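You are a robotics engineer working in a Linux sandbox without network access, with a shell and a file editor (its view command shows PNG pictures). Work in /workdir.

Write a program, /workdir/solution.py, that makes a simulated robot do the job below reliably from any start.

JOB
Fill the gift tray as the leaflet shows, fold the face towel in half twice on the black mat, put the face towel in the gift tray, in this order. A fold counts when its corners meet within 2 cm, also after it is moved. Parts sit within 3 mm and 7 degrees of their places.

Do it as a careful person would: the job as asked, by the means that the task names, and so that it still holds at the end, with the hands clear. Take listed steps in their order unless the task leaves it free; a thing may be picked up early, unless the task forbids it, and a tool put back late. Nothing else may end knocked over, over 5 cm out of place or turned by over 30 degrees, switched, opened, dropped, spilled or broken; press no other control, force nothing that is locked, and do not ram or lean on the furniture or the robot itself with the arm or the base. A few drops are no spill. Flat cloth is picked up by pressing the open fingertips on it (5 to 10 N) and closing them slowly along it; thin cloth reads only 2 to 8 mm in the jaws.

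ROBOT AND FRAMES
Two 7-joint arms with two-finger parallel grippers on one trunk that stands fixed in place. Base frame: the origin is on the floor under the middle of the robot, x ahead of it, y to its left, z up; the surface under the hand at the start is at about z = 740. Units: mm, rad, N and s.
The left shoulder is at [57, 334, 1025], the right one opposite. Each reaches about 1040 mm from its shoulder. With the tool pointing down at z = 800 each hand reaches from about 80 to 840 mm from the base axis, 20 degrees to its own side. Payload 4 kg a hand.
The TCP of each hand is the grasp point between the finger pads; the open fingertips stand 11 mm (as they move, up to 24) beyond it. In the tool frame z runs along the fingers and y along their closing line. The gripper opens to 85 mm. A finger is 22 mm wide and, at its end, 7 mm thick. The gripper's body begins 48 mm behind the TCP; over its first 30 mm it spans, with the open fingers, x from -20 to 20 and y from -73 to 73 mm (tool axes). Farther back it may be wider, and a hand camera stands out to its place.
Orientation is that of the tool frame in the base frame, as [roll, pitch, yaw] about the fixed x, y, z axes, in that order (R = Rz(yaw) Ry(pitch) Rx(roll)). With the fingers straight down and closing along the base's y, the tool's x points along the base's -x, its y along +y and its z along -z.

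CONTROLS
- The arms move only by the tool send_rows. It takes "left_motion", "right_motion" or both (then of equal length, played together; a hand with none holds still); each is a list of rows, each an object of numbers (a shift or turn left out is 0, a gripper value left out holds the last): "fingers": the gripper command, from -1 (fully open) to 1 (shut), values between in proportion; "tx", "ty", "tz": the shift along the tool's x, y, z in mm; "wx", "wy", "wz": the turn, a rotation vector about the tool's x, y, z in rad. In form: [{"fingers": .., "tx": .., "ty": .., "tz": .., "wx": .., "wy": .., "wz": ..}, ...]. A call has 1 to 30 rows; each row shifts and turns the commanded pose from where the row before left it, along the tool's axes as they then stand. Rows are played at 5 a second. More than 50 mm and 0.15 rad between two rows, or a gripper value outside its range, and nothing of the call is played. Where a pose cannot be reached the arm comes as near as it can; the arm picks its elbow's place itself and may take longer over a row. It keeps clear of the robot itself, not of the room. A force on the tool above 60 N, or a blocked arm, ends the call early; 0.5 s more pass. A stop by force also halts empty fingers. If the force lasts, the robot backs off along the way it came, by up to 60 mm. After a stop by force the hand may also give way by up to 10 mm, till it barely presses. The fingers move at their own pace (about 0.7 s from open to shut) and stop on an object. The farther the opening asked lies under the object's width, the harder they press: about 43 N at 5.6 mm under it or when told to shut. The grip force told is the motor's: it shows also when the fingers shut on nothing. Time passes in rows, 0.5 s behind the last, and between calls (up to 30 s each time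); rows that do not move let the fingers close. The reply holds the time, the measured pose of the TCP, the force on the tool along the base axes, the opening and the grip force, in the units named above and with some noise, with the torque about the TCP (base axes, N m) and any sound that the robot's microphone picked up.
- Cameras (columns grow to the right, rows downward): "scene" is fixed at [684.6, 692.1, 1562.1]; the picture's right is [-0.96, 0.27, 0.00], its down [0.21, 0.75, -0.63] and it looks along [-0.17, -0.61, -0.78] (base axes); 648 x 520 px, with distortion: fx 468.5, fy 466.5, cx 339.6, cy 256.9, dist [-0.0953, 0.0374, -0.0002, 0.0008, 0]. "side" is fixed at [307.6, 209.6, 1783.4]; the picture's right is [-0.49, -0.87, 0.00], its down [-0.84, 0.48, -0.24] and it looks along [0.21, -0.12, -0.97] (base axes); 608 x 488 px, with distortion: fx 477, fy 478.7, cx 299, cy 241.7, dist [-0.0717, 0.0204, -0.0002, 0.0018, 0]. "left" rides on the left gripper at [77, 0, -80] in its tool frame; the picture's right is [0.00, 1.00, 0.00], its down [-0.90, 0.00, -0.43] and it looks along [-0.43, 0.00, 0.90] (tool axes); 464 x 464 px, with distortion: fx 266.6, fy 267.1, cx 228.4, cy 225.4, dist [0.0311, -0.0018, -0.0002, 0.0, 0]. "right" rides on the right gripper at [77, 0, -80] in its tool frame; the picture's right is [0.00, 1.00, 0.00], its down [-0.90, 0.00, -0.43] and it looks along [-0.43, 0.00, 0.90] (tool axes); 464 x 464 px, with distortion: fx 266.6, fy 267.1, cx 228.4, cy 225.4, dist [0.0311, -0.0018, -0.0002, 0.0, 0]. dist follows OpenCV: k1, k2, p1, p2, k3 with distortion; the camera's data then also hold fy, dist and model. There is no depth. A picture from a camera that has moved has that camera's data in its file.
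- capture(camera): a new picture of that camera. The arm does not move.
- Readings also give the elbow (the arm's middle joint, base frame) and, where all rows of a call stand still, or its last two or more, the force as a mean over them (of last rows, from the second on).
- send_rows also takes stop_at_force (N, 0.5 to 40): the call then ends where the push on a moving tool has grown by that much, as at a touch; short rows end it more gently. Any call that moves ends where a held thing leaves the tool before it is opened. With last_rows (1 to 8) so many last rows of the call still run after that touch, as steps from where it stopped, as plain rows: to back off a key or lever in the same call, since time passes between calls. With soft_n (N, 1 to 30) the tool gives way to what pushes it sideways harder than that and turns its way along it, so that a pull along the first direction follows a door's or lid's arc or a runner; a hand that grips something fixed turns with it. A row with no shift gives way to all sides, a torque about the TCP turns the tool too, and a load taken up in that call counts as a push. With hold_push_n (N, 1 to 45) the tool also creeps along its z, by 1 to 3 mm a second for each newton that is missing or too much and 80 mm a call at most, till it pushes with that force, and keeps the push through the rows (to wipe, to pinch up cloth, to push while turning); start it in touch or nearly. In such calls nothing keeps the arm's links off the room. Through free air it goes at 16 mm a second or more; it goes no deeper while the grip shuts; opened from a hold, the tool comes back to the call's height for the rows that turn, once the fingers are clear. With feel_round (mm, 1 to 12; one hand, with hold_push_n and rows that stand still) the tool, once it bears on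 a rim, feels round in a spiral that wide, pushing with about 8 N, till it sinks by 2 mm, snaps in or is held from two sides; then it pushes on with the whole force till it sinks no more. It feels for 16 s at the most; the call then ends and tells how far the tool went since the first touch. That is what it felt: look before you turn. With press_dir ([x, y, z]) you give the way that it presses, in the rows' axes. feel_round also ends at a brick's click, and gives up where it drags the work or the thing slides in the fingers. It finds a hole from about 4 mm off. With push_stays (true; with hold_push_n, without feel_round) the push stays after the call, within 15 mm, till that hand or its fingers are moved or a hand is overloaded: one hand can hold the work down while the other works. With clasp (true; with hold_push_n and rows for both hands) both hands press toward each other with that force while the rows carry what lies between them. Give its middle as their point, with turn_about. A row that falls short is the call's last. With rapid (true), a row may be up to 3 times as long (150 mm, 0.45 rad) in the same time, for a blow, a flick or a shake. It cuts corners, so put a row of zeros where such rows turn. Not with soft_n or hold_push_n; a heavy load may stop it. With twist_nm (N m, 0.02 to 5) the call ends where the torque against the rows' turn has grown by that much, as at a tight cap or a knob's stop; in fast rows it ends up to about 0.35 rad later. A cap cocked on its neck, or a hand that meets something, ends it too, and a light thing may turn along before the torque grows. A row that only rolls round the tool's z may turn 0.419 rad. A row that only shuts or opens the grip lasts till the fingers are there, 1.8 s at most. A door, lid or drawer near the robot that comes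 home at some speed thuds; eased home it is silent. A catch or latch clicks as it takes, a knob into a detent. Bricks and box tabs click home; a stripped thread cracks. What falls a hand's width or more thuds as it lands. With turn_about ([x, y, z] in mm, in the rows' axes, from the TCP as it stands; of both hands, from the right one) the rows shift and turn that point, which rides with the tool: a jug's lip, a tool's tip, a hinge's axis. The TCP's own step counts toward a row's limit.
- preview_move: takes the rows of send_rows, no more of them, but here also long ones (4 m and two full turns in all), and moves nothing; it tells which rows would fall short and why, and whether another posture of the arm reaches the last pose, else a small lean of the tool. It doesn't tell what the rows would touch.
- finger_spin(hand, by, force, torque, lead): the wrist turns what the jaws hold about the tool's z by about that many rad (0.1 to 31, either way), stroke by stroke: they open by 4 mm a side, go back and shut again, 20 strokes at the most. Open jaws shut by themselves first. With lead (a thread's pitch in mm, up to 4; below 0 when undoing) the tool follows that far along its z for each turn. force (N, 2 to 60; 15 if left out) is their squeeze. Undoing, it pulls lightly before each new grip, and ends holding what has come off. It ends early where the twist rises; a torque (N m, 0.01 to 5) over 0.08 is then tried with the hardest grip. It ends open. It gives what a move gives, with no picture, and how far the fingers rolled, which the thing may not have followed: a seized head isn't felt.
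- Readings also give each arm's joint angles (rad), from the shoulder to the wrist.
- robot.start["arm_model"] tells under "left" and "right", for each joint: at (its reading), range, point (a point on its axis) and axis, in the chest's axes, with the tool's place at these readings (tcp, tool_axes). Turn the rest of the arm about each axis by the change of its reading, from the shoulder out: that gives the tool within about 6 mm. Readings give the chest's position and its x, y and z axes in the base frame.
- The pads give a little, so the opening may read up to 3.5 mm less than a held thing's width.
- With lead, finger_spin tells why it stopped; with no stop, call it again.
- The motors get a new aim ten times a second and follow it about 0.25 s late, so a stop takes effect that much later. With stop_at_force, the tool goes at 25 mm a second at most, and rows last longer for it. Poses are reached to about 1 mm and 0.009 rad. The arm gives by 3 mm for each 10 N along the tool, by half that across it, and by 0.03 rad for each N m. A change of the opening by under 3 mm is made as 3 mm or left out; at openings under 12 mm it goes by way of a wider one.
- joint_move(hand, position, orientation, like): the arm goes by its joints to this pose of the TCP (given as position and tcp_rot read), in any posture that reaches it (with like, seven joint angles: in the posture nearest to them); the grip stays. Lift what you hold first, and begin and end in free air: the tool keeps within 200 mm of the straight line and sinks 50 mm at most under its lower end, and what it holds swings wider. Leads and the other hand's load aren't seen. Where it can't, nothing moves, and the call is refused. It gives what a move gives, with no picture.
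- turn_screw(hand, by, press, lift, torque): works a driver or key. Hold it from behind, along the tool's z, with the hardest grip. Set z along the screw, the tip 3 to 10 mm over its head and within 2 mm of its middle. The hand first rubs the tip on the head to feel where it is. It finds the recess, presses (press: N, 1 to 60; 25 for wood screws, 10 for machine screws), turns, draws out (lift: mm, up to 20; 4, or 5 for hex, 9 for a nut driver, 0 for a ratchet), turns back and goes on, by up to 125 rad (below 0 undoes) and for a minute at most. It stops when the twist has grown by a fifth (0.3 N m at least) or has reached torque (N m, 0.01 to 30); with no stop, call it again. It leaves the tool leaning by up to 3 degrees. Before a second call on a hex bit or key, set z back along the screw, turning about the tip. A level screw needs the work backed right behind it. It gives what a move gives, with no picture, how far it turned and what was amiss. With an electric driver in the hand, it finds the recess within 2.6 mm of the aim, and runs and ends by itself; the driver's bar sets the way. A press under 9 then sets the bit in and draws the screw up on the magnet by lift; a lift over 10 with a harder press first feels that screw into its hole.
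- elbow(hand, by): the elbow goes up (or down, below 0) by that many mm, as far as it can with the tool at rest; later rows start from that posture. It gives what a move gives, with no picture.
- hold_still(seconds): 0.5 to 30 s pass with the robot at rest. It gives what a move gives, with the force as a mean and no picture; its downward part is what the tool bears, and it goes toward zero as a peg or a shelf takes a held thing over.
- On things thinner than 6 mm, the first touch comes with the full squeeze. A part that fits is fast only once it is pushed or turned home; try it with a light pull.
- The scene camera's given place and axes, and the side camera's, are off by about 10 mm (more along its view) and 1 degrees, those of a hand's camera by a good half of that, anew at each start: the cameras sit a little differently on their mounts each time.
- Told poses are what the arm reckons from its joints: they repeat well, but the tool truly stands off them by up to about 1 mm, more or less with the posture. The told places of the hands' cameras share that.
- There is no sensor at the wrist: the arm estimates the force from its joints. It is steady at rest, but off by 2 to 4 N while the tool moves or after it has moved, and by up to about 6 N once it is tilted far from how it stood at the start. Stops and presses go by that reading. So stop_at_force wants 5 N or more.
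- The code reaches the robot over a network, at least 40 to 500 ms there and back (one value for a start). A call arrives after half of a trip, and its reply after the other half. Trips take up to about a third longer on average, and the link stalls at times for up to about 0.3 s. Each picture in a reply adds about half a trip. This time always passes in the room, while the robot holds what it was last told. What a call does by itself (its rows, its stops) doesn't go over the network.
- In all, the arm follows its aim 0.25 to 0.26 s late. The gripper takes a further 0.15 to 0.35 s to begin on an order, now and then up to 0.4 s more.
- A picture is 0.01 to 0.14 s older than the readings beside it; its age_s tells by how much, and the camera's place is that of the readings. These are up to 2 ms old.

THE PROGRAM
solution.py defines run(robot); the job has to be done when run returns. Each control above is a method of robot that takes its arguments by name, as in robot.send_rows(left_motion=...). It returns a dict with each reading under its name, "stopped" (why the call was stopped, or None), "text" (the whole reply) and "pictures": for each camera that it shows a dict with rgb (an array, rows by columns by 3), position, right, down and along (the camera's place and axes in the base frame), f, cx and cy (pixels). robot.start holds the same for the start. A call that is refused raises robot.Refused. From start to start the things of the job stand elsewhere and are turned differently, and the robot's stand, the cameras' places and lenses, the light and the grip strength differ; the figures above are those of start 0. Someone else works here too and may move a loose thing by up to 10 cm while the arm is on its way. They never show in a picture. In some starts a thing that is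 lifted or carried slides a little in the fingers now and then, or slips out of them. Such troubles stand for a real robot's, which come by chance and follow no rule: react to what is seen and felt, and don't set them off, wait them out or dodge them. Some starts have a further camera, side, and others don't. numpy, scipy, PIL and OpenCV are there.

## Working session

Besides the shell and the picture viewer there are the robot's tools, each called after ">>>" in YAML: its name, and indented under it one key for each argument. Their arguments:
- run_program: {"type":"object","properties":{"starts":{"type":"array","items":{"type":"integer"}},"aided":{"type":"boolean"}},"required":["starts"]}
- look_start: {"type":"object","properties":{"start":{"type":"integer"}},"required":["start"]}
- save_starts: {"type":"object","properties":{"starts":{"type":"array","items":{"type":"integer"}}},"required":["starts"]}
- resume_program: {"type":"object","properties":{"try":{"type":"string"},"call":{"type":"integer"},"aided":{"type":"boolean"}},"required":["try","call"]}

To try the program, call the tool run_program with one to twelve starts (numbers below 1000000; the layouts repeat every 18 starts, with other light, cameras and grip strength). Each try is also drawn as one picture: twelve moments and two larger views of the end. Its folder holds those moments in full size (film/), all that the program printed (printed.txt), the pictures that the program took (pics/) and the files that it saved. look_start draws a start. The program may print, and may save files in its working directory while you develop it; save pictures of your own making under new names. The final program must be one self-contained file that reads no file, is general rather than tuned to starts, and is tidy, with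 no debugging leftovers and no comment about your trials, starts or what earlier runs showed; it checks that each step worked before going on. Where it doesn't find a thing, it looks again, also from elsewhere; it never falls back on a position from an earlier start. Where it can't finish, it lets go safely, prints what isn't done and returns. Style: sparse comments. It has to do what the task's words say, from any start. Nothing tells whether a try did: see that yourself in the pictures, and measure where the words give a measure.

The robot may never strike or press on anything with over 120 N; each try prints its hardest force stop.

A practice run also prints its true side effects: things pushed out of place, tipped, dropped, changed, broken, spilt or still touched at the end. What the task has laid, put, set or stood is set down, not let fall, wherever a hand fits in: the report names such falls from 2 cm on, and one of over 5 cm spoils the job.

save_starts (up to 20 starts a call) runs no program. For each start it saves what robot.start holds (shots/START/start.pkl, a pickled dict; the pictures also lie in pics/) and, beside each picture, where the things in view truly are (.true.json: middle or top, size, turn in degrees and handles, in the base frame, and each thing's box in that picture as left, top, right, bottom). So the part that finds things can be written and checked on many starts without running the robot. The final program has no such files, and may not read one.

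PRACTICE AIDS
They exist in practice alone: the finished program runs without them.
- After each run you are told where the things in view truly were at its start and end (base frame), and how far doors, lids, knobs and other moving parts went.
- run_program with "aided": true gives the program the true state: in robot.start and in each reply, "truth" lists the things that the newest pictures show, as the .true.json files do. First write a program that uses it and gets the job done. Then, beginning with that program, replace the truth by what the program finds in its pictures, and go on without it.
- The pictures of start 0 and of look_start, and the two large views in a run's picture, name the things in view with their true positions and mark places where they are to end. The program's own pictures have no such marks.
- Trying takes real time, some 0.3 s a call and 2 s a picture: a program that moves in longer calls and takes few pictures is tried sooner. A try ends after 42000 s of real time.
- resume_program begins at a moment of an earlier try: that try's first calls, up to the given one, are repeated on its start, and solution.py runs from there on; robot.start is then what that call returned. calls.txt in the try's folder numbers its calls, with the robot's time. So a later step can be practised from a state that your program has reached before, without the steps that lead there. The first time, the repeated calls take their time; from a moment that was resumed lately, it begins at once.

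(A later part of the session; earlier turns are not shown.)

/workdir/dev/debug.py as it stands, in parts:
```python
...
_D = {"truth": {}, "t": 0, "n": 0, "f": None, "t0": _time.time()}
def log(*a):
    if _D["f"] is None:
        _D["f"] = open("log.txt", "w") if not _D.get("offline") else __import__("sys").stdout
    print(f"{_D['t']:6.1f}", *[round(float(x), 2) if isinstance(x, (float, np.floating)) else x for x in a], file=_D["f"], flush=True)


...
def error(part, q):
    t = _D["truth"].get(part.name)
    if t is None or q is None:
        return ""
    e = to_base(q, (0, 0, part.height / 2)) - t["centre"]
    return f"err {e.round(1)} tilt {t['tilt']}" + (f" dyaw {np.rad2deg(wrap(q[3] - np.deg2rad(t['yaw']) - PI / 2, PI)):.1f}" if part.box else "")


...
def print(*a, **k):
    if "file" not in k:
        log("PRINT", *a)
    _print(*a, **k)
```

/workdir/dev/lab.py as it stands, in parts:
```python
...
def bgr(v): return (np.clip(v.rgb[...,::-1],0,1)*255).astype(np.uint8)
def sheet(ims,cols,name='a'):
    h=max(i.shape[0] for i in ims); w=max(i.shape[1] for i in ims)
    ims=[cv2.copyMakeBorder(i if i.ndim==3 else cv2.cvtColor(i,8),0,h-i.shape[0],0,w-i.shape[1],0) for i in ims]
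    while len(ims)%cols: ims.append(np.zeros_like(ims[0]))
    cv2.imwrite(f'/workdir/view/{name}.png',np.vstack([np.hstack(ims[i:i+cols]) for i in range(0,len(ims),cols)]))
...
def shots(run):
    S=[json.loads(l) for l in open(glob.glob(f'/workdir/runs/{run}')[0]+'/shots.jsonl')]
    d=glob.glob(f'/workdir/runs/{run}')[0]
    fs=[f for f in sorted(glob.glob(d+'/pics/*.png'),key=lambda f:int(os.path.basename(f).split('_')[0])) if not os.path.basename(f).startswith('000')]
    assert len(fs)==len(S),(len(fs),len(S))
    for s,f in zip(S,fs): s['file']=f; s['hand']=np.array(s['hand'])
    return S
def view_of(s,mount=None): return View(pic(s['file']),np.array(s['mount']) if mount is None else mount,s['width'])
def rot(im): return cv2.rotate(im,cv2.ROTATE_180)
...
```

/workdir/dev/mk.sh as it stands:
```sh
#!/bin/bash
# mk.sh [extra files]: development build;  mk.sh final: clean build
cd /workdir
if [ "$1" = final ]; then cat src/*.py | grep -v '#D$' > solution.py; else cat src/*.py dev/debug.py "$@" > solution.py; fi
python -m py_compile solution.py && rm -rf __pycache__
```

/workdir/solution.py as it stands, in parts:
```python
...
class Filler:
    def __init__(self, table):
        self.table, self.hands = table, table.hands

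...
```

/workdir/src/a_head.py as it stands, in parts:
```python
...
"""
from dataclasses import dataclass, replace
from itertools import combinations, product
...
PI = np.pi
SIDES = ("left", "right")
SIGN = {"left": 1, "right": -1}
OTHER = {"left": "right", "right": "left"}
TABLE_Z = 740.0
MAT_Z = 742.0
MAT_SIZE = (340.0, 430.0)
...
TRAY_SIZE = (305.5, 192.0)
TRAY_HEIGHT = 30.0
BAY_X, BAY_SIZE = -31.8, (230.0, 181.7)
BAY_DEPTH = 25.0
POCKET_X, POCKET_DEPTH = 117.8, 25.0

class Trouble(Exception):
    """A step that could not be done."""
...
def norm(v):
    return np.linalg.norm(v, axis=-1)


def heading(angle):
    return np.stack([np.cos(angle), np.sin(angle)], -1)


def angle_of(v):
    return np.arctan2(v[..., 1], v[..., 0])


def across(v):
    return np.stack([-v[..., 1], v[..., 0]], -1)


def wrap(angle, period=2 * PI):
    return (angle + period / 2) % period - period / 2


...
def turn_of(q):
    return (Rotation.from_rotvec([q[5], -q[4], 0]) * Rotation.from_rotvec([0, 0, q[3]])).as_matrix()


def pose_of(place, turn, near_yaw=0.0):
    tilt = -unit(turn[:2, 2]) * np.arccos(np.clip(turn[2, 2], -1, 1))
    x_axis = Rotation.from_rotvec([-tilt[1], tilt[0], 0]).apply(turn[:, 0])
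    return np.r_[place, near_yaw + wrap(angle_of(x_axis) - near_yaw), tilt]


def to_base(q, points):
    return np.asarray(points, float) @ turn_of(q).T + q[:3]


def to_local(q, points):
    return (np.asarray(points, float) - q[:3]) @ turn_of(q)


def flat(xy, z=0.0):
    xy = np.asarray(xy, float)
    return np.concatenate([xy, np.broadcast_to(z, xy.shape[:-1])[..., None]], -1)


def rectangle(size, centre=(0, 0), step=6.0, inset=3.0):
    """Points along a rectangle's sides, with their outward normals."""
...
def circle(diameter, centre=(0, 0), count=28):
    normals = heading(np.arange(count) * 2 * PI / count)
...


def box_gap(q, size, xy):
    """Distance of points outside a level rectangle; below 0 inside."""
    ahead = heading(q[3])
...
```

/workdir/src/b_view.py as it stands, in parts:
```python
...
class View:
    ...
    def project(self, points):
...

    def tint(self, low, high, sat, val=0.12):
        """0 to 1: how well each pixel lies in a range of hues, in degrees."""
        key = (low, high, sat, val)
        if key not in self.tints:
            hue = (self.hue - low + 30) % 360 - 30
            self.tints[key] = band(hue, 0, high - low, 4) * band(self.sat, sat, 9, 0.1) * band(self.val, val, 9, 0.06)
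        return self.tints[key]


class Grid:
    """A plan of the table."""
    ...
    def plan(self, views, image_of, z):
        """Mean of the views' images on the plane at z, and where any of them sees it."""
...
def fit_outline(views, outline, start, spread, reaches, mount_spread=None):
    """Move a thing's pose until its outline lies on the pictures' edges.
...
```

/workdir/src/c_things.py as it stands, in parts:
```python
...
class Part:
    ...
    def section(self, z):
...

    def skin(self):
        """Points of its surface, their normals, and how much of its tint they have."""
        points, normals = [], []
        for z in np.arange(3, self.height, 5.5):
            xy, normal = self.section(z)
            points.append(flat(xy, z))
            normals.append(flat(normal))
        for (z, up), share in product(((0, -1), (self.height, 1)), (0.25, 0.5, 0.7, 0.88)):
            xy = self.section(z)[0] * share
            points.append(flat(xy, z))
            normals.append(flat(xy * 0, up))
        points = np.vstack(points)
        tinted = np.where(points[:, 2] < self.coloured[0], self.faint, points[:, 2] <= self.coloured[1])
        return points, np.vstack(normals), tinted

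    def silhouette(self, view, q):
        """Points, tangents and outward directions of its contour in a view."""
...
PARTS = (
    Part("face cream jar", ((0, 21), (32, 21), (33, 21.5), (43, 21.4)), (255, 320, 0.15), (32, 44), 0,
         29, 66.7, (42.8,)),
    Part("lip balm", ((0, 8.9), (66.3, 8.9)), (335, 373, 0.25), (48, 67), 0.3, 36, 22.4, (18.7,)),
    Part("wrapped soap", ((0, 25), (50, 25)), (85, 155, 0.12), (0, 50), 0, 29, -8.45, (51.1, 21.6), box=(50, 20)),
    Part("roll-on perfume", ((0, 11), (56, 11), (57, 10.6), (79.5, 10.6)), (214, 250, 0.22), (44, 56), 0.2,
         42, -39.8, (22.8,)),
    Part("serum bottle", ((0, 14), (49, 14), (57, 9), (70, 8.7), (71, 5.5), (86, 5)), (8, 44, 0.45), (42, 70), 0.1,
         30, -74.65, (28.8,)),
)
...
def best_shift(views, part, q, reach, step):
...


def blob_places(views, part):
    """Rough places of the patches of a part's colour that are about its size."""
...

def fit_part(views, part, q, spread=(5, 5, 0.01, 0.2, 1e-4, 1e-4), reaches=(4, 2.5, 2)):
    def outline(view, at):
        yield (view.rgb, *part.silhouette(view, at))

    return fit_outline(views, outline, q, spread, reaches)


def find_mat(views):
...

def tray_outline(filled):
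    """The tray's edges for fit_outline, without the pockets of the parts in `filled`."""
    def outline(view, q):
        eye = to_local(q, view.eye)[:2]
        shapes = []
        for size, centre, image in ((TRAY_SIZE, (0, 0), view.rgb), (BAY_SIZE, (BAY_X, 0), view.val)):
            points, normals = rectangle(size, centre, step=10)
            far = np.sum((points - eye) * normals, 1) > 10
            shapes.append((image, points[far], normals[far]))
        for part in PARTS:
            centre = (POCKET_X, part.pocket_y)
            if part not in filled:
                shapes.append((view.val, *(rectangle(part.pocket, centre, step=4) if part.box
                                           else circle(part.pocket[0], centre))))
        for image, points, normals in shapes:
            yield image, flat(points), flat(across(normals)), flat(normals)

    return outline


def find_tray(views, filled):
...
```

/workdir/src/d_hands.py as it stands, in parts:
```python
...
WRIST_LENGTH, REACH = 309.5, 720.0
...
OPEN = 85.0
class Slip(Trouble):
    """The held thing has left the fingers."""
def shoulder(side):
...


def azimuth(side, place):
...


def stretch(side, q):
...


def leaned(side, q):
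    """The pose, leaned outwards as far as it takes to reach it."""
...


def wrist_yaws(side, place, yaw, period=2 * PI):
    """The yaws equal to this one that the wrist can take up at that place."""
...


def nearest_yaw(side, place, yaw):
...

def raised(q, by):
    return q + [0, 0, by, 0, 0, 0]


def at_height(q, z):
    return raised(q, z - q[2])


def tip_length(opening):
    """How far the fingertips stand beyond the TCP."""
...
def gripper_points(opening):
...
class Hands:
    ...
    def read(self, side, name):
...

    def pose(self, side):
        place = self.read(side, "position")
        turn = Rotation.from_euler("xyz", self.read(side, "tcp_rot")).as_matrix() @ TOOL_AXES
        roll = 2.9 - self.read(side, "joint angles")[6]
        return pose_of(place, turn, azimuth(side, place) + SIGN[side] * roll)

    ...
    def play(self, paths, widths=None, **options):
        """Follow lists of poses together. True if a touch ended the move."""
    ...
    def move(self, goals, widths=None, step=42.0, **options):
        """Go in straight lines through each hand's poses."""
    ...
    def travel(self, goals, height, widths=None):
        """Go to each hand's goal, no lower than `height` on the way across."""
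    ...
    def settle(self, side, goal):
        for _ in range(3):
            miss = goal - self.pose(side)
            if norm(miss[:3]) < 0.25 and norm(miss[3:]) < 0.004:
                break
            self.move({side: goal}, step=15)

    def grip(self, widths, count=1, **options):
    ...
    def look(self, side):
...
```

View /workdir/view/a.png

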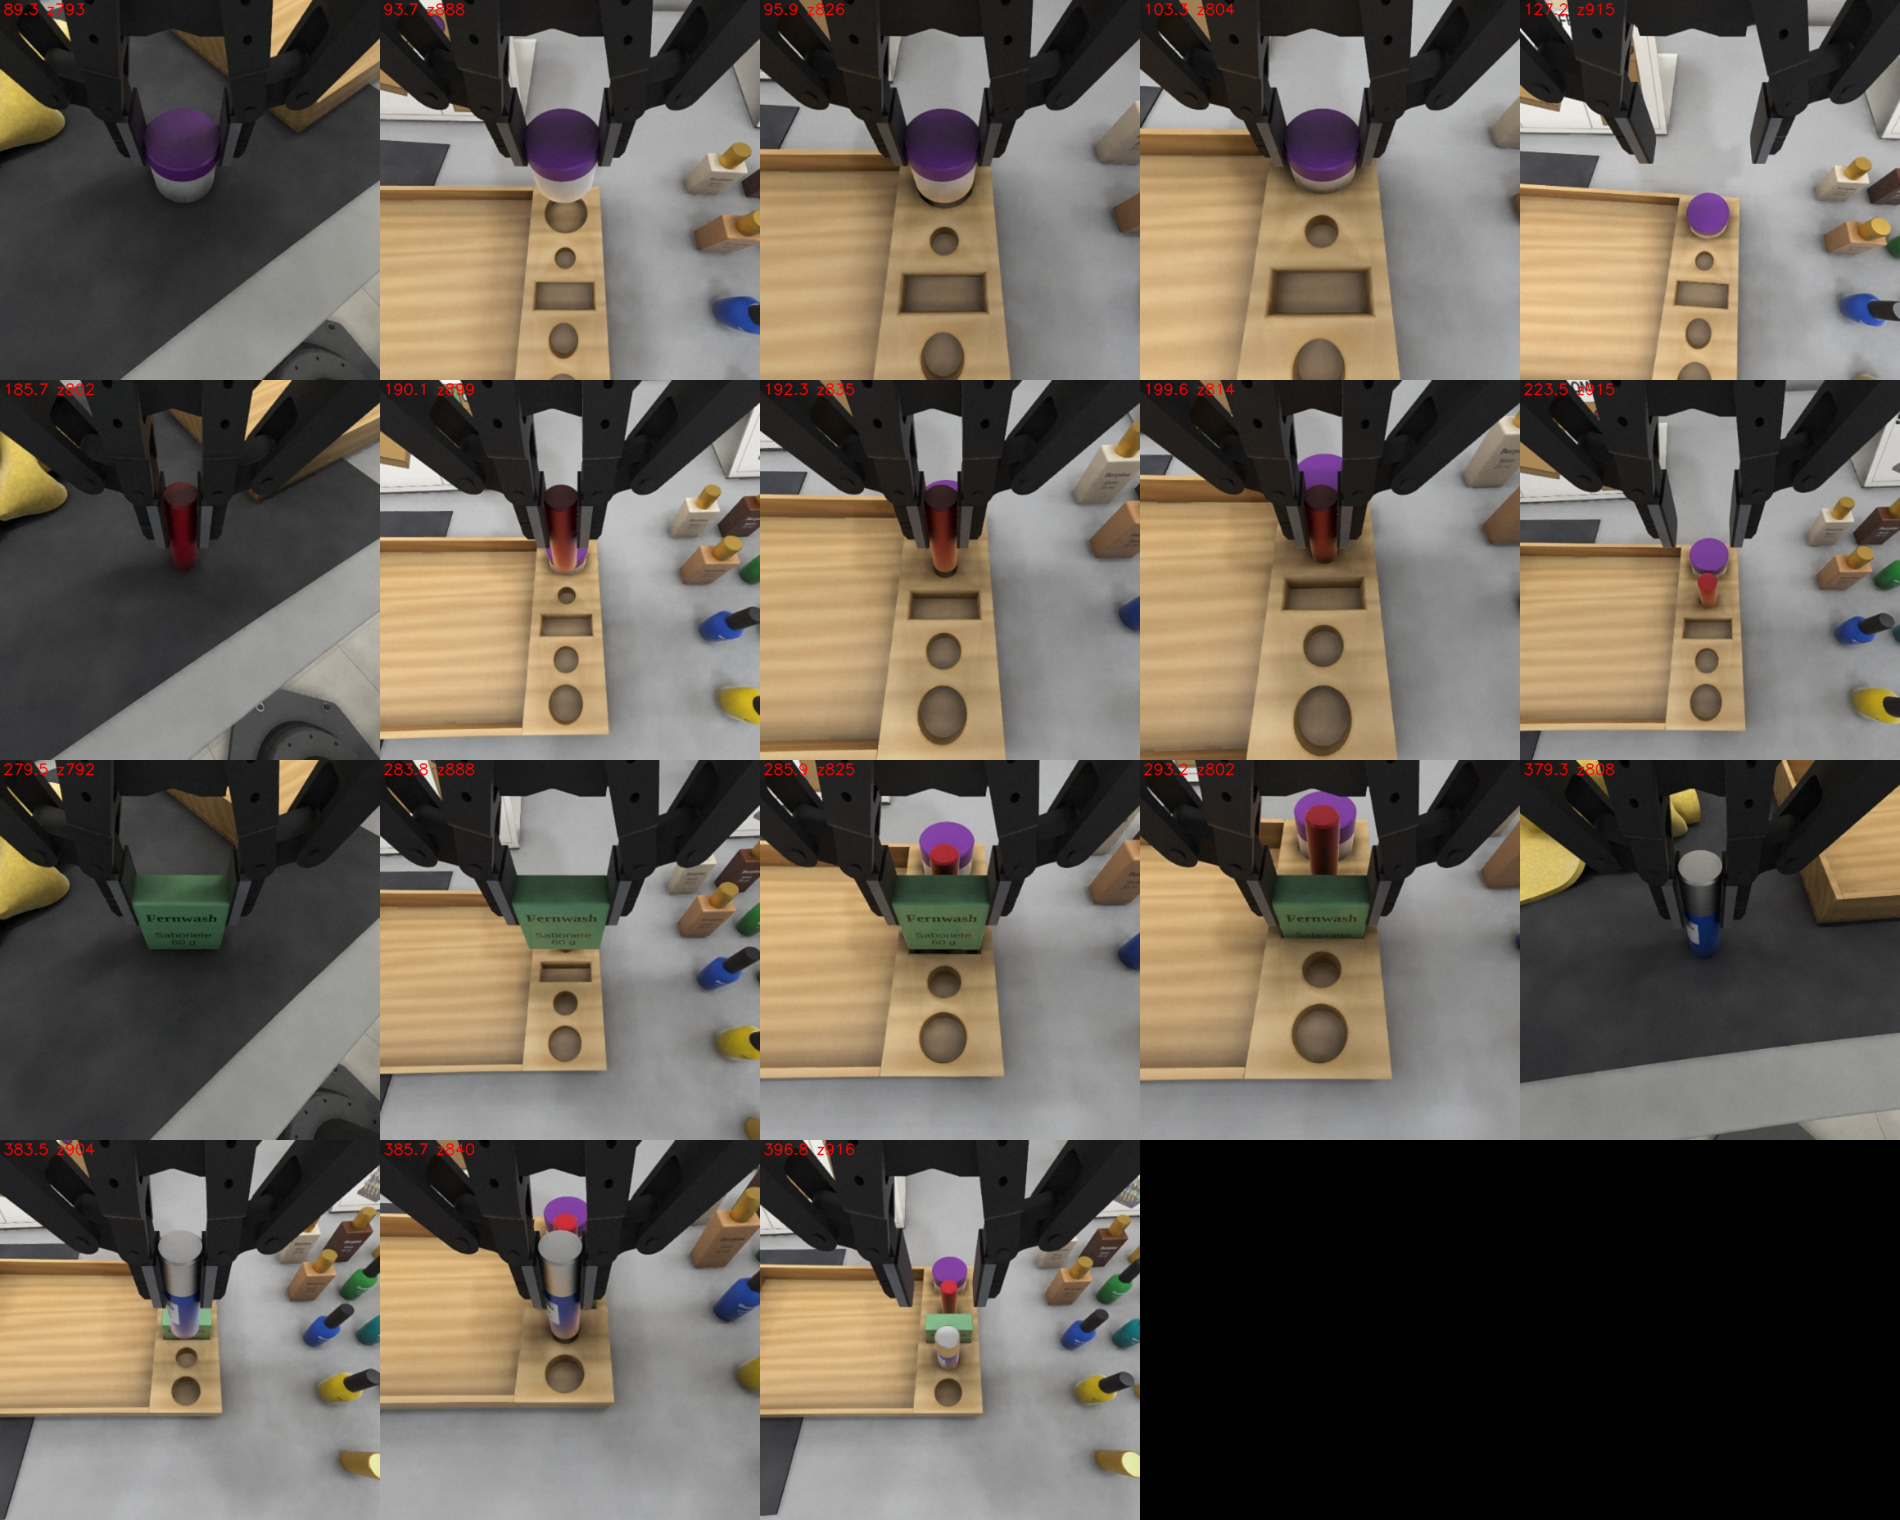

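```bash
cd /workdir
python - <<'E'
p='/workdir/src/a_head.py'; s=open(p).read()
s=s.replace("117.8, 25.0","117.8, 17.5")
s=s.replace("from dataclasses import","from copy import copy\nfrom dataclasses import")
s=s.replace('''def flat(xy''','''def carried(q, hand, new_hand):
    """The pose of a held thing after the hand has moved."""
    turn = turn_of(new_hand) @ turn_of(hand).T
    return pose_of(new_hand[:3] + turn @ (q[:3] - hand[:3]), turn @ turn_of(q))


def raised(q, by):
    return q + [0, 0, by, 0, 0, 0]


def at_height(q, z):
    return raised(q, z - q[2])


def flat(xy''')
open(p,'w').write(s)

p='/workdir/src/d_hands.py'; s=open(p).read()
s=s.replace('''def raised(q, by):
    return q + [0, 0, by, 0, 0, 0]


def at_height(q, z):
    return raised(q, z - q[2])


''','')
s=s.replace('''            if norm(miss[:3]) < 0.25 and norm(miss[3:]) < 0.004:
                break
            self.move({side: goal}, step=15)
''','''            if norm(miss[:2]) < 0.4 and abs(miss[2]) < 1.5 and norm(miss[3:]) < 0.008:
                break
            self.move({side: goal - 0.35 * np.clip(miss, -1, 1) * [1, 1, 1, 0, 0, 0]}, step=15)
''')
open(p,'w').write(s)

p='/workdir/src/b_view.py'; s=open(p).read()
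s=s.replace('''    def tint(self''','''    def without(self, bodies):
        """This view with what lies behind the hulls of some point sets left out."""
        view = copy(self)
        view.clear = self.clear.copy()
        for points in bodies:
            hull = cv2.convexHull(np.round(self.project(points)).astype(np.int32))
            cv2.fillConvexPoly(view.clear, hull, 0)
            cv2.polylines(view.clear, [hull], True, 0, 3)
        return view

    def tint(self''')
open(p,'w').write(s)

p='/workdir/src/c_things.py'; s=open(p).read()
s=s.replace('''    def skin(self):''','''    def hull(self, q):
        return to_base(q, np.vstack([flat(self.section(z)[0], z) for z, _ in self.profile]))

    def middle(self, q):
        return to_base(q, (0, 0, self.height / 2))

    def resting(self, q, xy, floor):
        """q moved so that the part's middle is over xy and it touches the floor."""
        return q + np.r_[xy - self.middle(q)[:2], floor - self.hull(q)[:, 2].min(), 0, 0, 0]

    def stances(self, tilts):
        """Poses at the origin for each way in which it can be turned with one of these tilts."""
        for tilt in tilts:
            if self.box:
                period = {0: PI, PI / 2: PI / 2}.get(tilt, 2 * PI)
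                yaws = np.arange(0, period, PI / 8) if tilt <= PI / 2 else []
            else:
                yaws = np.arange(0, 2 * PI, PI / 8) if 0 < tilt < PI else [0.0]
            for yaw in yaws:
                yield pose((0, 0), 0, yaw, tilt * across(heading(yaw)))

    def skin(self):''')
s=s.replace("29, 66.7,","25, 66.7,").replace("0.3, 36, 22.4","0.3, 33, 22.4").replace("0, 29, -8.45","0, 27, -8.45").replace("42, -39.8","38, -39.8").replace("30, -74.65","28, -74.65")
s=s.replace('''def fit_part(views, part, q, spread=(5, 5, 0.01, 0.2, 1e-4, 1e-4), reaches=(4, 2.5, 2)):
    def outline(view, at):
        yield (view.rgb, *part.silhouette(view, at))

    return fit_outline(views, outline, q, spread, reaches)
''','''def is_upright(q):
    return norm(q[4:]) < 0.2


def fit_part(views, part, q, spread=None):
    """The pose refined by the part's edges, and the share of them that is seen."""
    def outline(view, at):
        yield (view.rgb, *part.silhouette(view, at))

    if spread is None:
        spread = (5, 5, 0.01, 0.2, 1e-4, 1e-4) if is_upright(q) else (5, 5, 4, 0.15, 0.15, 0.15)
    return fit_outline(views, outline, q, np.multiply(spread, (1, 1, 1, 1 if part.box else 1e-4, 1, 1)), (4, 2.5, 2))
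''')
s=s.replace('''def tray_outline(filled):''','''def tray_top(mat, tray):
    """The height of the tray's top, which is a little more where it stands partly on the mat."""
    rim = to_base(tray, flat(rectangle(TRAY_SIZE, step=20)[0]))[:, :2]
    return TABLE_Z + TRAY_HEIGHT + 1.5 * (box_gap(mat, MAT_SIZE, rim) < 0).any()


def tray_outline(filled):''')
open(p,'w').write(s)
E
cat > src/e_room.py <<'E'


# ---------------------------------------------------------------- the table

HIGH_Z = 1060.0     # clear of everything on the table
OVER_Z = 915.0      # clear of everything in the work area
# The work area, from the middle of the mat. The leaflet leans back behind it.
AREA_FRONT, AREA_BACK, AREA_LEFT, AREA_RIGHT = -230.0, 205.0, 375.0, -520.0
LEAFLET_LEFT = 220.0
TOWEL_TINT = (39, 68, 0.22, 0.25)


class Table:
    """What is known of the things on the table, and the looking that keeps it up to date."""

    def __init__(self, hands):
        self.hands = hands
        self.mat = self.tray = None
        self.places = {}
        self.filled = []
        self.cloth = np.zeros((0, 2))

    # -- room

    def pocket(self, part):
        """The pose of a part in its pocket."""
        return np.r_[to_base(self.tray, (POCKET_X, part.pocket_y, -POCKET_DEPTH)), self.tray[3:]]

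    def floor_at(self, xy):
        local = to_local(self.tray, flat(xy, self.tray[2]))[..., :2]
        in_bay = box_gap(pose((BAY_X, 0), 0), BAY_SIZE, local) < 0
        return np.where(box_gap(self.tray, TRAY_SIZE, xy) < 0, self.tray[2] - BAY_DEPTH * in_bay,
                        np.where(box_gap(self.mat, MAT_SIZE, xy) < 0, MAT_Z, TABLE_Z))[()]

    def border_gap(self, points, thing=None):
        """Distance of points from what stands round the work area, which widens to take in a thing."""
        x, y, z = np.moveaxis(points - np.r_[self.mat[:2], TABLE_Z], -1, 0)
        back, left = AREA_BACK, AREA_LEFT
        if thing is not None:
            tx, ty = thing[:2] - self.mat[:2]
            left = max(left, ty + 45)
            back = max(back, tx + 25) if ty < LEAFLET_LEFT - 20 else back
        leaflet = np.maximum.reduce([0.9 * (back + 0.48 * z - x), y - LEAFLET_LEFT, z - 275])
        return np.minimum.reduce([leaflet, np.maximum(left - y, z - 160), np.maximum(y - AREA_RIGHT, z - 90)])

    def tray_gap(self, points):
        local = to_local(self.tray, points)
        return np.maximum.reduce([box_gap(np.zeros(6), TRAY_SIZE, local[:, :2]), local[:, 2],
                                  -box_gap(pose((BAY_X, 0), 0), BAY_SIZE, local[:, :2])])

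    def gap(self, points, part=None):
        """Distance of points from everything but the table and that part."""
        gaps = [self.border_gap(points, self.places.get(part)), self.tray_gap(points)]
        gaps += [other.gap(q, points) for other, q in self.places.items() if other is not part]
        if len(self.cloth):
            beside = norm(points[:, None, :2] - self.cloth).min(1)
            gaps.append(np.maximum(beside + 4, points[:, 2] - TABLE_Z - 45))
        return np.min(gaps, 0)

    # -- looking

    def outlook(self, side, xy, z=HIGH_Z, yaw=0.0, back=0.0):
        """A pose to look from, lifted until the hand is clear of what stands round the work area."""
        yaw = nearest_yaw(side, xy, yaw)
        place = np.asarray(xy) - back * heading(yaw)
        q = pose(place, z, nearest_yaw(side, place, yaw))
        while q[2] < HIGH_Z and self.border_gap(to_base(leaned(side, q), gripper_points(OPEN))).min() < 12:
            q = raised(q, 20)
        return q

    def look_from(self, goals, height=OVER_Z):
        self.hands.travel(goals, height)
        return {side: self.hands.look(side) for side in goals}

    def make_room(self, side, *places):
        """Take the other hand away from where this one is to work."""
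        other = OTHER[side]
        least = max(SIGN[other] * place[1] for place in places) + 330
        if SIGN[other] * self.hands.pose(other)[1] < least - 20:
            xy = (min(self.mat[0] - 70, 450), SIGN[other] * max(least, 200))
            self.hands.travel({other: self.outlook(other, xy)}, OVER_Z)

    def survey(self):
        """Find the mat and the tray, and by their edges how the cameras sit on the hands."""
        views = {side: [] for side in SIDES}
        for x, y in ((430, 215), (520, 170), (330, 280), (500, 330)):
            goals = {side: self.outlook(side, (x, y * SIGN[side]), 1130) for side in SIDES}
            for side, view in self.look_from(goals, HIGH_Z).items():
                views[side].append(view)
            self.mat = find_mat(views["left"] + views["right"])
            self.tray = find_tray(views["right"][-1:], self.filled)
            if self.mat is not None and self.tray is not None and self.calibrate():
                return
        raise Trouble("the mat or the tray is not to be seen")

    def calibrate(self):
        views = {side: [] for side in SIDES}
        pockets = to_base(self.tray, (POCKET_X - 40, 0, 0))[:2]
        turns = azimuth("right", pockets) - np.array([0.1, 1.6, 3.1, 4.6])
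        for offset, left_yaw, right_yaw, z in zip(((-60, 230), (60, 200), (0, 200), (150, 230)),
                                                  (0, PI / 2, PI, 0.6), turns, (990, 930, 990, 930)):
            goals = {"left": self.outlook("left", self.mat[:2] + offset, HIGH_Z, left_yaw),
                     "right": self.outlook("right", pockets, z, right_yaw)}
            for side, view in self.look_from(goals).items():
                views[side].append(view)
        mount_spread = (6, 6, 6, 0.012, 0.012, 0.012)
        self.mat, mat_share = fit_outline(views["left"], mat_outline, self.mat, (10, 10, 0.1, 0.05, 1e-4, 1e-4),
                                          (10, 6, 4, 2, 2), mount_spread)
        self.tray, share = fit_outline(views["right"], tray_outline(self.filled),
                                       at_height(self.tray, tray_top(self.mat, self.tray)),
                                       (10, 10, 0.05, 0.05, 0.01, 0.01), (12, 8, 5, 3, 2, 2), mount_spread)
        log("calibrated", self.mat, self.tray, mat_share, share, *self.hands.mount.values())  #D
        if mat_share < 0.6 or share < 0.75:
            self.hands.mount["left"][:] = self.hands.mount["right"][:] = 0
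            return False
        self.spot_parts(views["left"])
        return True

    def follow_tray(self, view, hidden=()):
        """Bring the tray's pose up to date from a view. False if it does not show the tray."""
        def fit(start, spread, reaches):
            parts = [part.hull(carried(self.pocket(part), self.tray, start)) for part in self.filled]
            return fit_outline([view.without([*parts, *hidden])], tray_outline(self.filled), start, spread, reaches)

        tray, share = fit(self.tray, (3, 3, 0.02, 0.02, 2e-4, 2e-4), (5, 3, 2))
        if share < 0.62 and (found := find_tray([view], self.filled)) is not None:
            tray, share = fit(at_height(found, tray_top(self.mat, found)), (3, 3, 0.02, 0.02, 0.005, 0.005), (4, 2, 2))
        log("tray", tray, share, tray_error(tray))  #D
        if share < 0.62:
            return False
        self.tray = tray
        self.places.update({part: self.pocket(part) for part in self.filled})
        return True

    def find_tray_again(self):
        for shift in ((0, 0), (-60, 80), (60, -80)):
            goal = self.outlook("right", self.tray[:2] + shift, 1100, back=40)
            self.make_room("right", goal)
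            if self.follow_tray(self.look_from({"right": goal})["right"]):
                return
        raise Trouble("the tray is not to be seen")

    def refresh(self):
        """Look over the whole work area again."""
        goals = {"left": self.outlook("left", self.mat[:2] + (-70, 190), 1080),
                 "right": self.outlook("right", (self.tray[0] - 50, min(self.tray[1], self.mat[1] - 230)))}
        self.hands.travel(goals, OVER_Z, dict.fromkeys(SIDES, OPEN))
        views = [self.hands.look(side) for side in SIDES]
        if not self.follow_tray(views[1]):
            self.find_tray_again()
        grid = Grid(self.mat[:2] - 330, self.mat[:2] + 330, 6)
        yellow, _ = grid.plan(views, lambda view: view.tint(*TOWEL_TINT), TABLE_Z + 10)
        mask = cv2.morphologyEx((yellow > 0.4).astype(np.uint8), cv2.MORPH_OPEN, np.ones((3, 3)))
        mask[box_gap(self.tray, TRAY_SIZE, grid.xy) < 15] = 0
        self.cloth = grid.xy[::2, ::2][mask[::2, ::2] > 0]
        return views

    # -- parts

    def sightings(self, views, part, tilts):
        """(score, pose) of what looks like the part, the likeliest first."""
        seeds = [xy for xy in blob_places(views, part) if AREA_FRONT - 10 < xy[0] - self.mat[0] < 430
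                 and AREA_RIGHT + 30 < xy[1] - self.mat[1] < 470]
        known = part.middle(self.places[part])[:2] if part in self.places else None
        if known is not None:
            seeds = [known] + sorted(seeds, key=lambda xy: norm(xy - known))
        found = []
        for xy in seeds[:7]:
            score, q = max((best_shift(views, part, part.resting(stance, xy, self.floor_at(xy)), 15, 3)
                            for stance in part.stances(tilts)), key=lambda item: item[0])
            if score > 0.1:
                score = (score + fit_part(views, part, q)[1]) / 2
                found.append((score - (0 if known is None else min(norm(part.middle(q)[:2] - known), 300) / 1500), q))
        return sorted(found, key=lambda item: -item[0])

    def spot_parts(self, views):
        """Note where the loose parts stand."""
        for part in PARTS:
            if part not in self.filled and is_upright(self.places.get(part, np.zeros(6))):
                for score, q in self.sightings(views, part, [0])[:1]:
                    log("spot", part.name, score, q, error(part, q))  #D
                    if score > 0.35:
                        self.places[part] = q

    def views_round(self, side, xy, yaws, z=OVER_Z):
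        goals = [self.outlook(side, xy, z, yaw, back=55) for yaw in yaws]
        self.make_room(side, *goals)
        views = []
        for goal in goals:
            self.hands.travel({side: goal}, OVER_Z, {side: OPEN})
            views.append(self.hands.look(side))
        return views

    def stance_in(self, views, part, xy):
        """(score, pose) of a part near xy that may stand, lie or lean, also on top of something."""
        floor = self.floor_at(xy)
        tries = [best_shift(views, part, part.resting(stance, xy, floor + lift), 24, 4)
                 for stance in part.stances((0, 0.6, 1.1, PI / 2, 2.0, PI)) for lift in (0, 14, 30)]
        tries.sort(key=lambda item: -item[0])
        kept = []
        for _, q in tries:
            if len(kept) < 7 and all(norm(turn_of(q)[:, 2] - turn_of(other)[:, 2]) > 0.6 or
                                     (part.box and abs(wrap(q[3] - other[3], PI)) > 0.5) for other in kept):
                kept.append(q)
        fits = []
        for q in kept:
            for _ in range(2):
                q, share = fit_part(views, part, q, (5, 5, 5, 0.2, 0.2, 0.2))
            fits.append(((best_shift(views, part, q, 0, 1)[0] + 2 * share) / 3, q))
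        log("   stances", *[f"{s:.2f}/{np.rad2deg(norm(q[4:])):.0f}@{np.rad2deg(angle_of(-q[4:])):.0f}" for s, q in fits])  #D
        return max(fits, key=lambda item: item[0])

    def search(self, part):
        """Find a part that may have been moved or have fallen over, looking from more and more places."""
        views, tried = self.refresh(), []
        rounds = [[], [("left", (40, 190), PI / 2), ("right", (20, -200), -PI / 2)],
                  [("left", (-20, 210), PI), ("right", (-20, -180), -PI)],
                  [("left", (170, 280), 0.3), ("right", (120, -120), 0.0)]]
        for looks in rounds:
            if looks:
                goals = {side: self.outlook(side, self.mat[:2] + offset, HIGH_Z, yaw) for side, offset, yaw in looks}
                views += self.look_from(goals).values()
            for score, q in self.sightings(views, part, (0, PI / 2))[:3]:
                xy = part.middle(q)[:2]
                if score < 0.15 or any(norm(xy - other) < 25 for other in tried):
                    continue
                tried.append(xy)
                side = min(SIDES, key=lambda side: norm(xy - shoulder(side)[:2]))
                yaws = azimuth(side, xy) + SIGN[side] * np.array([0.1, 1.9, 3.9])
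                score, q = self.stance_in(self.views_round(side, xy, yaws), part, xy)
                log("search", part.name, xy, score, q, error(part, q))  #D
                if score > 0.45:
                    xy = part.middle(q)[:2]
                    standing = is_upright(q) and abs(q[2] - self.floor_at(xy)) < 5
                    self.places[part] = pose(xy, self.floor_at(xy), q[3]) if standing else q
                    return
        raise Trouble("it is not to be seen")
E
cat > src/f_fill.py <<'E'


# ---------------------------------------------------------------- filling the tray

CARRY_Z = 845.0     # of a carried part's lowest point


@dataclass(frozen=True)
class Grip:
    side: str
    hand: np.ndarray
    width: float
    upright_lean: float     # the hand's lean about its closing line when it sets the part down


def hand_at(place, yaw, lean):
    return np.r_[place, yaw, lean * heading(yaw)]


def tips_at(place, yaw, lean, width):
    """The hand's pose with the point between its fingertips at that place."""
    return hand_at(to_base(hand_at(place, yaw, lean), (0, 0, tip_length(width))), yaw, lean)


def cheapest(options):
    return min(options, key=lambda option: option[0], default=(np.inf, None))


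class Filler:
    def __init__(self, table):
        self.table, self.hands = table, table.hands

    def fill(self):
        for part in PARTS:
            unsure = False
            for _ in range(9):
                if part in self.table.filled:
                    break
                try:
                    self.advance(part, unsure)
                    unsure = not is_upright(self.table.places[part])
                except Trouble as trouble:
                    print(f"{part.name}: {trouble}")
                    unsure = True
                    self.withdraw(part)
            if part not in self.table.filled:
                raise Trouble(f"the {part.name} is not in its pocket")

    def withdraw(self, part):
        """Bring the hands up after a step has failed, setting down what they still hold."""
        for side in SIDES:
            hands, here = self.hands, self.hands.pose(side)
            if hands.holds(side):
                self.set_aside(side, part)
            elif here[2] < OVER_Z:
                hands.move({side: at_height(here, OVER_Z)}, step=25)

    def advance(self, part, unsure):
        """Take a part one step nearer to its pocket."""
        table = self.table
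        if not unsure:
            table.spot_parts(table.refresh())
        if unsure or part not in table.places:
            table.search(part)
            if self.is_seated(part, table.places[part]):
                table.filled.append(part)
                return
        if self.grip_for_pocket(part) is None:
            self.relay(part)
        if (grip := self.grip_for_pocket(part)) is not None:
            self.insert(part, grip)

    def is_seated(self, part, q):
        miss = q[:3] - self.table.pocket(part)[:3]
        return is_upright(q) and norm(miss[:2]) < 4 and abs(miss[2]) < 6

    # -- choosing a grip

    def cost(self, side, hand, width, part):
        """How awkward a hand's pose is; infinite where it cannot be taken up."""
        if stretch(side, hand) > REACH:
            return np.inf
        local = gripper_points(width + 20)
        points = to_base(hand, local)
        gap = min(self.table.gap(points, part).min(), (points[local[:, 2] > 40, 2] - TABLE_Z).min() - 8)
        roll = SIGN[side] * (hand[3] - azimuth(side, hand))
        return np.inf if gap < 1 else 120 / min(gap, 25) + 25 * norm(hand[4:]) ** 2 + 0.6 * abs(roll - 1.2)

    def standing_grips(self, side, part, leans, tips):
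        """(cost, grip) for the ways to take a standing part with the fingertips that high up it."""
        q = self.table.places[part]
        ways = [(q[3] + PI / 2, PI, part.box[0]), (q[3], PI, part.box[1])] if part.box else [(0, PI / 12, 2 * part.radius)]
        for (yaw, period, width), lean in product(ways, leans):
            for turn in wrist_yaws(side, q, yaw, period):
                hand = hand_at(to_base(q, (0, 0, tips + tip_length(width))), turn, lean)
                yield self.cost(side, hand, width, part) + 15 * abs(lean), Grip(side, hand, width, lean)

    def fallen_grips(self, side, part):
        """(cost, grip) for the ways to take a fallen part and turn it up about the closing line."""
        q = self.table.places[part]
        turn, middle = turn_of(q), part.middle(q)
        for top in [turn[:, 2], -turn[:, 2], turn[:, 0], -turn[:, 0]] if part.box else [turn[:, 2]]:
            tilt = np.arccos(np.clip(top[2], -1, 1))
            if part.box and tilt > 1.8:
                continue
            swing = tilt - PI / 2 * (tilt > 2.3)
            point = middle - top * (part.height / 2 - min(0.4 * part.height, 28)) * (tilt < 2.3)
            for yaw, slant in product(wrist_yaws(side, middle, angle_of(top), PI / (6 if tilt > 2.9 else 1)),
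                                      swing / 2 + np.arange(-0.25, 0.26, 0.125)):
                sense = np.sign(np.cos(yaw - angle_of(top)) + 1e-6)
                width = np.ptp(part.hull(q)[:, :2] @ across(heading(yaw)))
                lowest = max(self.table.floor_at(point[:2]), part.hull(q)[:, 2].min()) + 2 + 11 * abs(np.sin(slant))
                hand = tips_at(np.r_[point[:2], max(point[2] - 8, lowest)], yaw, -sense * slant, width)
                grip = Grip(side, hand, width, sense * (swing - slant))
                yield self.cost(side, hand, width, part) + self.placing(part, grip)[0], grip

    def grip_for_pocket(self, part):
        """The right hand's grip, if it can take the part straight from above."""
        q = self.table.places[part]
        if not is_upright(q) or abs(q[2] - TABLE_Z) > 8 or stretch("right", pose(q, OVER_Z)) > REACH - 30:
            return None
        cost, grip = cheapest(option for option in self.standing_grips("right", part, [0.0], part.hold_from)
                              if not part.box or option[1].width == part.box[0])
        return grip if cost < 20 else None

    def free_spot(self, part):
        """Where to stand a part so that both hands can get at it."""
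        table = self.table
        spots = Grid(table.mat[:2] + (-165, -300), table.mat[:2] + (130, 260), 12).xy.reshape(-1, 2)
        spots = spots[(np.abs(box_gap(table.mat, MAT_SIZE, spots)) > part.radius + 8)
                      & (box_gap(table.tray, TRAY_SIZE, spots) > 0)]
        room = table.gap(flat(spots, TABLE_Z), part)
        far = np.max([norm(spots - shoulder(side)[:2]) for side in SIDES], 0)
        edge = np.maximum(table.mat[0] - 100 - spots[:, 0], 0)
        return spots[np.argmax(np.minimum(room, 85) - 0.03 * far - np.maximum(far - 640, 0) - 0.1 * edge)]

    def placing(self, part, grip, spot=None):
        """(cost, hand's pose) to set a part down at a free spot."""
        spot = self.free_spot(part) if spot is None else spot
        options = []
        for yaw in wrist_yaws(grip.side, spot, grip.hand[3], PI / 8):
            hand = hand_at(grip.hand[:3], yaw, grip.upright_lean)
            q = carried(self.table.places[part], grip.hand, hand)
            hand[:3] += (part.resting(q, spot, self.table.floor_at(spot)) - q)[:3]
            options.append((self.cost(grip.side, hand, grip.width, part) + abs(yaw - grip.hand[3]), hand))
        return cheapest(options)

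    # -- moving a part

    def measure(self, part, grip):
        """Look at a part from the side and then along the grip, and return the grip as it then is."""
        table, side = self.table, grip.side
        before = table.places[part]
        aside = SIGN[side] * (1.4 if SIGN[side] * (grip.hand[3] - azimuth(side, grip.hand)) < 1.4 else -1.4)
        views = table.views_round(side, part.middle(before)[:2], grip.hand[3] + np.array([aside, 0]))
        spins = np.arange(-0.3, 0.31, 0.1) if part.box and is_upright(before) else [0]
        score, q = max((best_shift(views, part, before + [0, 0, 0, spin, 0, 0], 21, 3) for spin in spins),
                       key=lambda item: item[0])
        if is_upright(q) and abs(q[2] - TABLE_Z) < 4:
            q[2] = table.floor_at(q[:2])
        q, share = max((fit_part(views, part, start) for start in (before, best_shift(views, part, q, 3, 1)[1])),
                       key=lambda item: item[1])
        last = min(best_shift(views[-1:], part, q, 3, 3)[0], best_shift(views, part, q, 3, 3)[0])
        log("measure", side, part.name, score, share, last, q, error(part, q))  #D
        if share < 0.3 or last < 0.12:
            raise Trouble("it is not where it was")
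        table.places[part] = q
        shift = part.middle(q) - part.middle(before)
        spin = q[3] - before[3] if is_upright(q) else 0.0
        return replace(grip, hand=hand_at(grip.hand[:3] + shift, grip.hand[3] + spin,
                                          grip.hand[4:] @ heading(grip.hand[3])))

    def take(self, part, grip):
        """Close the fingers on a part. It is then noted where it is in the hand."""
        side, hands, q = grip.side, self.hands, self.table.places[part]
        fingers = to_base(grip.hand, gripper_points(grip.width + 20))[:, 2].min()
        over = raised(grip.hand, part.hull(q)[:, 2].max() + 10 - fingers)
        hands.move({side: [at_height(grip.hand, max(OVER_Z, over[2])), over]}, {side: grip.width + 20})
        if hands.move({side: grip.hand}, step=5, stop_at_force=7):
            raise Trouble("something is in the fingers' way")
        hands.settle(side, grip.hand)
        hands.grip({side: 0})
        log("   took", hands.width(side), hands.read(side, "grip_force"))  #D
        if abs(hands.width(side) - grip.width + 1) > (3.5 if is_upright(q) else 9):
            hands.grip({side: min(grip.width + 25, OPEN)})
            raise Trouble("the fingers did not close on it")
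        self.held = carried(q, hands.pose(side), np.zeros(6))
        if not part.box or is_upright(q):
            self.held[1] -= part.middle(self.held)[1]

    def held_pose(self, side):
        return carried(self.held, np.zeros(6), self.hands.pose(side))

    def carry(self, side, part, goal):
        """Lift the held part, take it across and bring it down to the hand's goal."""
        hands = self.hands
        drop = max(-part.hull(carried(self.held, np.zeros(6), q * [0, 0, 0, 1, 1, 1]))[:, 2].min()
                   for q in (hands.pose(side), goal))
        try:
            hands.travel({side: goal}, CARRY_Z + drop)
            test_drop(self, side, part)  #D
        except Slip:
            self.table.places[part] = pose(hands.pose(side), TABLE_Z)
            raise

    def set_down(self, side, part, goal):
        hands, width = self.hands, self.hands.width(side)
        self.carry(side, part, raised(goal, 22))
        hands.move({side: raised(goal, -12)}, step=3.5, stop_at_force=5)
        log("   down", hands.pose(side) - goal)  #D
        q = self.held_pose(side)
        hands.grip({side: width + 20}, 2)
        hands.move({side: at_height(hands.pose(side), OVER_Z)}, step=25)
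        xy = part.middle(q)[:2]
        if part.box and abs(turn_of(q)[2, 1]) < 0.2:
            q = pose(xy, 0, angle_of(turn_of(q)[:, 1]) - PI / 2)
        self.table.places[part] = pose(xy, self.table.floor_at(xy), q[3]) if is_upright(q) else q

    def set_aside(self, side, part):
        here = self.hands.pose(side)
        self.table.places[part] = self.held_pose(side)
        grip = Grip(side, here, self.hands.width(side), here[4:] @ heading(here[3]))
        goal = self.placing(part, grip)[1]
        try:
            self.table.make_room(side, goal)
            self.set_down(side, part, goal)
        except Slip as slip:
            print(f"{part.name}: {slip}")

    def relay(self, part):
        """Stand a part where the right hand can take it from above."""
        if is_upright(self.table.places[part]):
            options = [option for side in SIDES for option in
                       self.standing_grips(side, part, np.arange(-0.6, 0.61, 0.1), max(20, part.height - 58))]
        else:
            options = [option for side in SIDES for option in self.fallen_grips(side, part)]
        cost, grip = cheapest(options)
        log("relay", part.name, cost, grip and (grip.side, grip.hand, grip.upright_lean))  #D
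        if cost == np.inf:
            raise Trouble("neither hand can get at it")
        self.table.make_room(grip.side, self.free_spot(part))
        grip = self.measure(part, grip)
        goal = self.placing(part, grip)[1]
        self.take(part, grip)
        self.set_down(grip.side, part, goal)

    def pocket_yaw(self, part):
        """The hand's yaw over a pocket: jaws across the row, and if it may be, the camera over the empty ones."""
        pocket = self.table.pocket(part)

        def cost(yaw):
            hand = pose(pocket, pocket[2] + part.hold_from + 22, yaw)
            gap = self.table.border_gap(to_base(hand, gripper_points(50))).min()
            return max(25 - gap, 0) + 5 * (np.cos(yaw - pocket[3] - PI / 2) < 0)

        return min(wrist_yaws("right", pocket, pocket[3] + PI / 2, PI), key=cost)

    def over_pocket(self, part, height):
        """The right hand's pose that holds the part's foot that high over the floor of its pocket."""
        pocket = self.table.pocket(part)
        hand = np.r_[0, 0, 0, self.pocket_yaw(part), pocket[4:]]
        hand[:3] = to_base(pocket, (0, 0, height)) - to_base(hand, self.held[:3])
        return hand

    def aim(self, part):
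        """Look at the held part and the tray. False if the tray is not where the hand is."""
        view, q = self.hands.look("right"), self.held_pose("right")
        log("   held", *in_hand(view, part, q, self.hands.pose("right")))  #D
        hull = part.hull(q)
        before = self.table.pocket(part)
        seen = self.table.follow_tray(view, [np.vstack([hull, hull - (0, 0, 6)])])
        return seen and norm(self.table.pocket(part)[:2] - before[:2]) < 4

    def approach(self, part):
        """Bring the held part just over its pocket."""
        for _ in range(3):
            self.table.make_room("right", self.table.pocket(part))
            self.carry("right", part, self.over_pocket(part, CARRY_Z - self.table.pocket(part)[2]))
            if self.aim(part):
                self.hands.move({"right": self.over_pocket(part, POCKET_DEPTH + 14)}, step=25)
                if self.aim(part):
                    return self.hands.settle("right", self.over_pocket(part, POCKET_DEPTH + 10))
            self.table.find_tray_again()
        raise Trouble("the tray does not stay in its place")

    def sink(self, part):
        """Lower the held part until it bears on something, and return its height over the pocket's floor."""
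        here, home = self.hands.pose("right"), self.over_pocket(part, 0)
        self.hands.move({"right": at_height(here, home[2] - 7)}, step=3, stop_at_force=6)
        log("   in", self.hands.pose("right") - home, self.hands.read("right", "ft_force"))  #D
        return self.hands.pose("right")[2] - home[2]

    def insert(self, part, grip):
        table, hands = self.table, self.hands
        self.take(part, self.measure(part, grip))
        self.approach(part)
        height = self.sink(part)
        if height > 12 and self.aim(part):
            hands.play({"right": [hands.pose("right")] * 5}, hold_push_n=8, feel_round=4)
            height = self.sink(part)
        if not -5 < height <= 12:
            raise Trouble("it does not go into its pocket")
        hands.grip({"right": grip.width + 14}, 2)
        hands.move({"right": at_height(hands.pose("right"), OVER_Z)}, step=25)
        table.places[part] = table.pocket(part)
        if not self.sits(part, [hands.look("right")]):
            raise Trouble("it does not sit in its pocket")
        table.filled.append(part)

    def sits(self, part, views):
        """Whether the views show the part down in its pocket."""
        q = self.table.pocket(part)
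        sunk, proud = (fit_part(views, part, raised(q, lift), (0.7, 0.7, 0.7, 0.01, 0.01, 0.01))[1]
                       for lift in (0, POCKET_DEPTH))
        colour = best_shift(views, part, q, 2, 2)[0]
        log("   sits", sunk, proud, colour, error(part, q))  #D
        return sunk > max(proud, 0.25)
E
python - <<'E'
p='/workdir/src/d_hands.py'; s=open(p).read()
s=s.replace('''    def pose(self, side):''','''    def holds(self, side):
        return self.width(side) > 1.5 and self.read(side, "grip_force") > 8

    def pose(self, side):''')
open(p,'w').write(s)
E
cat >> dev/debug.py <<'E'


def tray_error(q):
    T = _D["truth"]
    if "gift tray" not in T or q is None:
        return ""
    t = T["gift tray"]
    return f"err {(q[:3] - t['centre'] - [0, 0, 15]).round(1)} {np.rad2deg(wrap(q[3] - np.deg2rad(t['yaw']) - PI / 2, PI)):.1f}"


def in_hand(view, part, q, hand):
    f, share = fit_part([view], part, q, (0.5, 0.5, 4, 0.01, 0.01, 0.01))
    return to_local(hand, f[:3]) - to_local(hand, q[:3]), share, error(part, q)


def test_drop(filler, side, part):
    pass
E
cat > src/z_run.py <<'E'


def run(robot):
    hands = Hands(robot)
    table = Table(hands)
    table.survey()
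    try:
        Filler(table).fill()
    except Trouble as trouble:
        print("Not done:", trouble)
E
cat > dev/x_drop.py <<'E'

# practice for the recovery: let each part go once, somewhere along its way
_dropped = set()
_carry = Filler.carry
def carry(self, side, part, goal):
    hands = self.hands
    rng = np.random.default_rng(int(abs(self.table.tray[0]) * 7) % 1000 + PARTS.index(part) * 1000 + len(part.name))
    share, which = rng.uniform(0.1, 0.85), rng.choice(["left", "right"])
    if part not in _dropped and (side == which or side == "right"):
        _dropped.add(part)
        here = hands.pose(side)
        z = CARRY_Z + here[2] - 740
        path = hands.path(side, [at_height(here, z), at_height(here + (goal - here) * share, z)], 42)[:-1]
        w = np.zeros(len(path)); w[-2:] = hands.width(side) + 12
        try:
            hands.play({side: path}, {side: w})
        except Slip:
            pass
        hands.grip({side: 70})
        log("TESTDROP", part.name, side, hands.pose(side))
        self.table.places[part] = pose(hands.pose(side), TABLE_Z)
        raise Slip("dropped for practice")
    return _carry(self, side, part, goal)
Filler.carry = carry
E
dev/mk.sh && cat > dev/t_spot.py <<'E'
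exec(open('/workdir/dev/lab.py').read())
S=shots('007_start0'); s0=[s for s in S if 430<s['t']<440]; print([(s['t'],s['side']) for s in S if s['t']>425][:8])
vs=[view_of(s) for s in s0]; _D['truth']=s0[-1]['truth']
tb=Table(None); tb.mat=pose((575,130),742); tb.tray=pose((584,-131),771.5,4.69); tb.filled=list(PARTS[:4]); part=PARTS[4]
t=time.time(); sc,q=tb.stance_in(vs,part,np.array([740,240.])); print(sc,q,error(part,q),time.time()-t)
ims=[]
for v in vs:
    im=cv2.resize(bgr(v),None,fx=2,fy=2)
    for p in v.project(to_base(q,part.silhouette(v,q)[0])): cv2.circle(im,tuple(np.round(p*2+.5).astype(int)),1,(0,255,0),-1)
    ims.append(rot(im))
sheet(ims,2)
tb.places[part]=q; F=Filler(tb); t=time.time()
for side in SIDES:
    c,g=cheapest(F.fallen_grips(side,part)); print(side,c,g,time.time()-t, F.placing(part,g))
E
sed -i 's/self.table, self.hands = table, table.hands/self.table, self.hands, self.held = table, table.hands, None/' src/f_fill.py; python dev/t_spot.py
```

```text
[(429.8, 'left'), (429.8, 'right'), (434.1, 'left'), (437.6, 'left'), (459.7, 'left'), (459.7, 'right'), (465.1, 'left'), (465.1, 'right')]
   0.0    stances 0.42/33@-153 0.61/86@-135 0.41/34@-83 0.36/76@119 0.35/90@-92 0.40/87@-24 0.36/94@25
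0.6061149421894861 [786.48 273.76 753.31   5.5    1.06   1.07] err [ 3.3 -0.7 -3.8] tilt 84 3.1017048358917236
left 41.97404764026965 Grip(side='left', hand=array([758.96, 245.93, 767.71,   0.79,   0.35,   0.36]), width=np.float64(27.999568017276488), upright_lean=np.float64(-1.0016616388158088)) 0.10277199745178223 (np.float64(29.90299023866112), array([490.25, 126.34, 782.02,   0.79,  -0.7 ,  -0.71]))
right 41.39315236512482 Grip(side='right', hand=array([754.25, 241.17, 765.35,  -2.35,   0.62,   0.62]), width=np.float64(27.999568017276545), upright_lean=np.float64(0.6266616388158088)) 0.16140294075012207 (np.float64(16.27631498867503), array([478.54, 126.23, 788.54,  -1.17,   0.24,  -0.58]))
```

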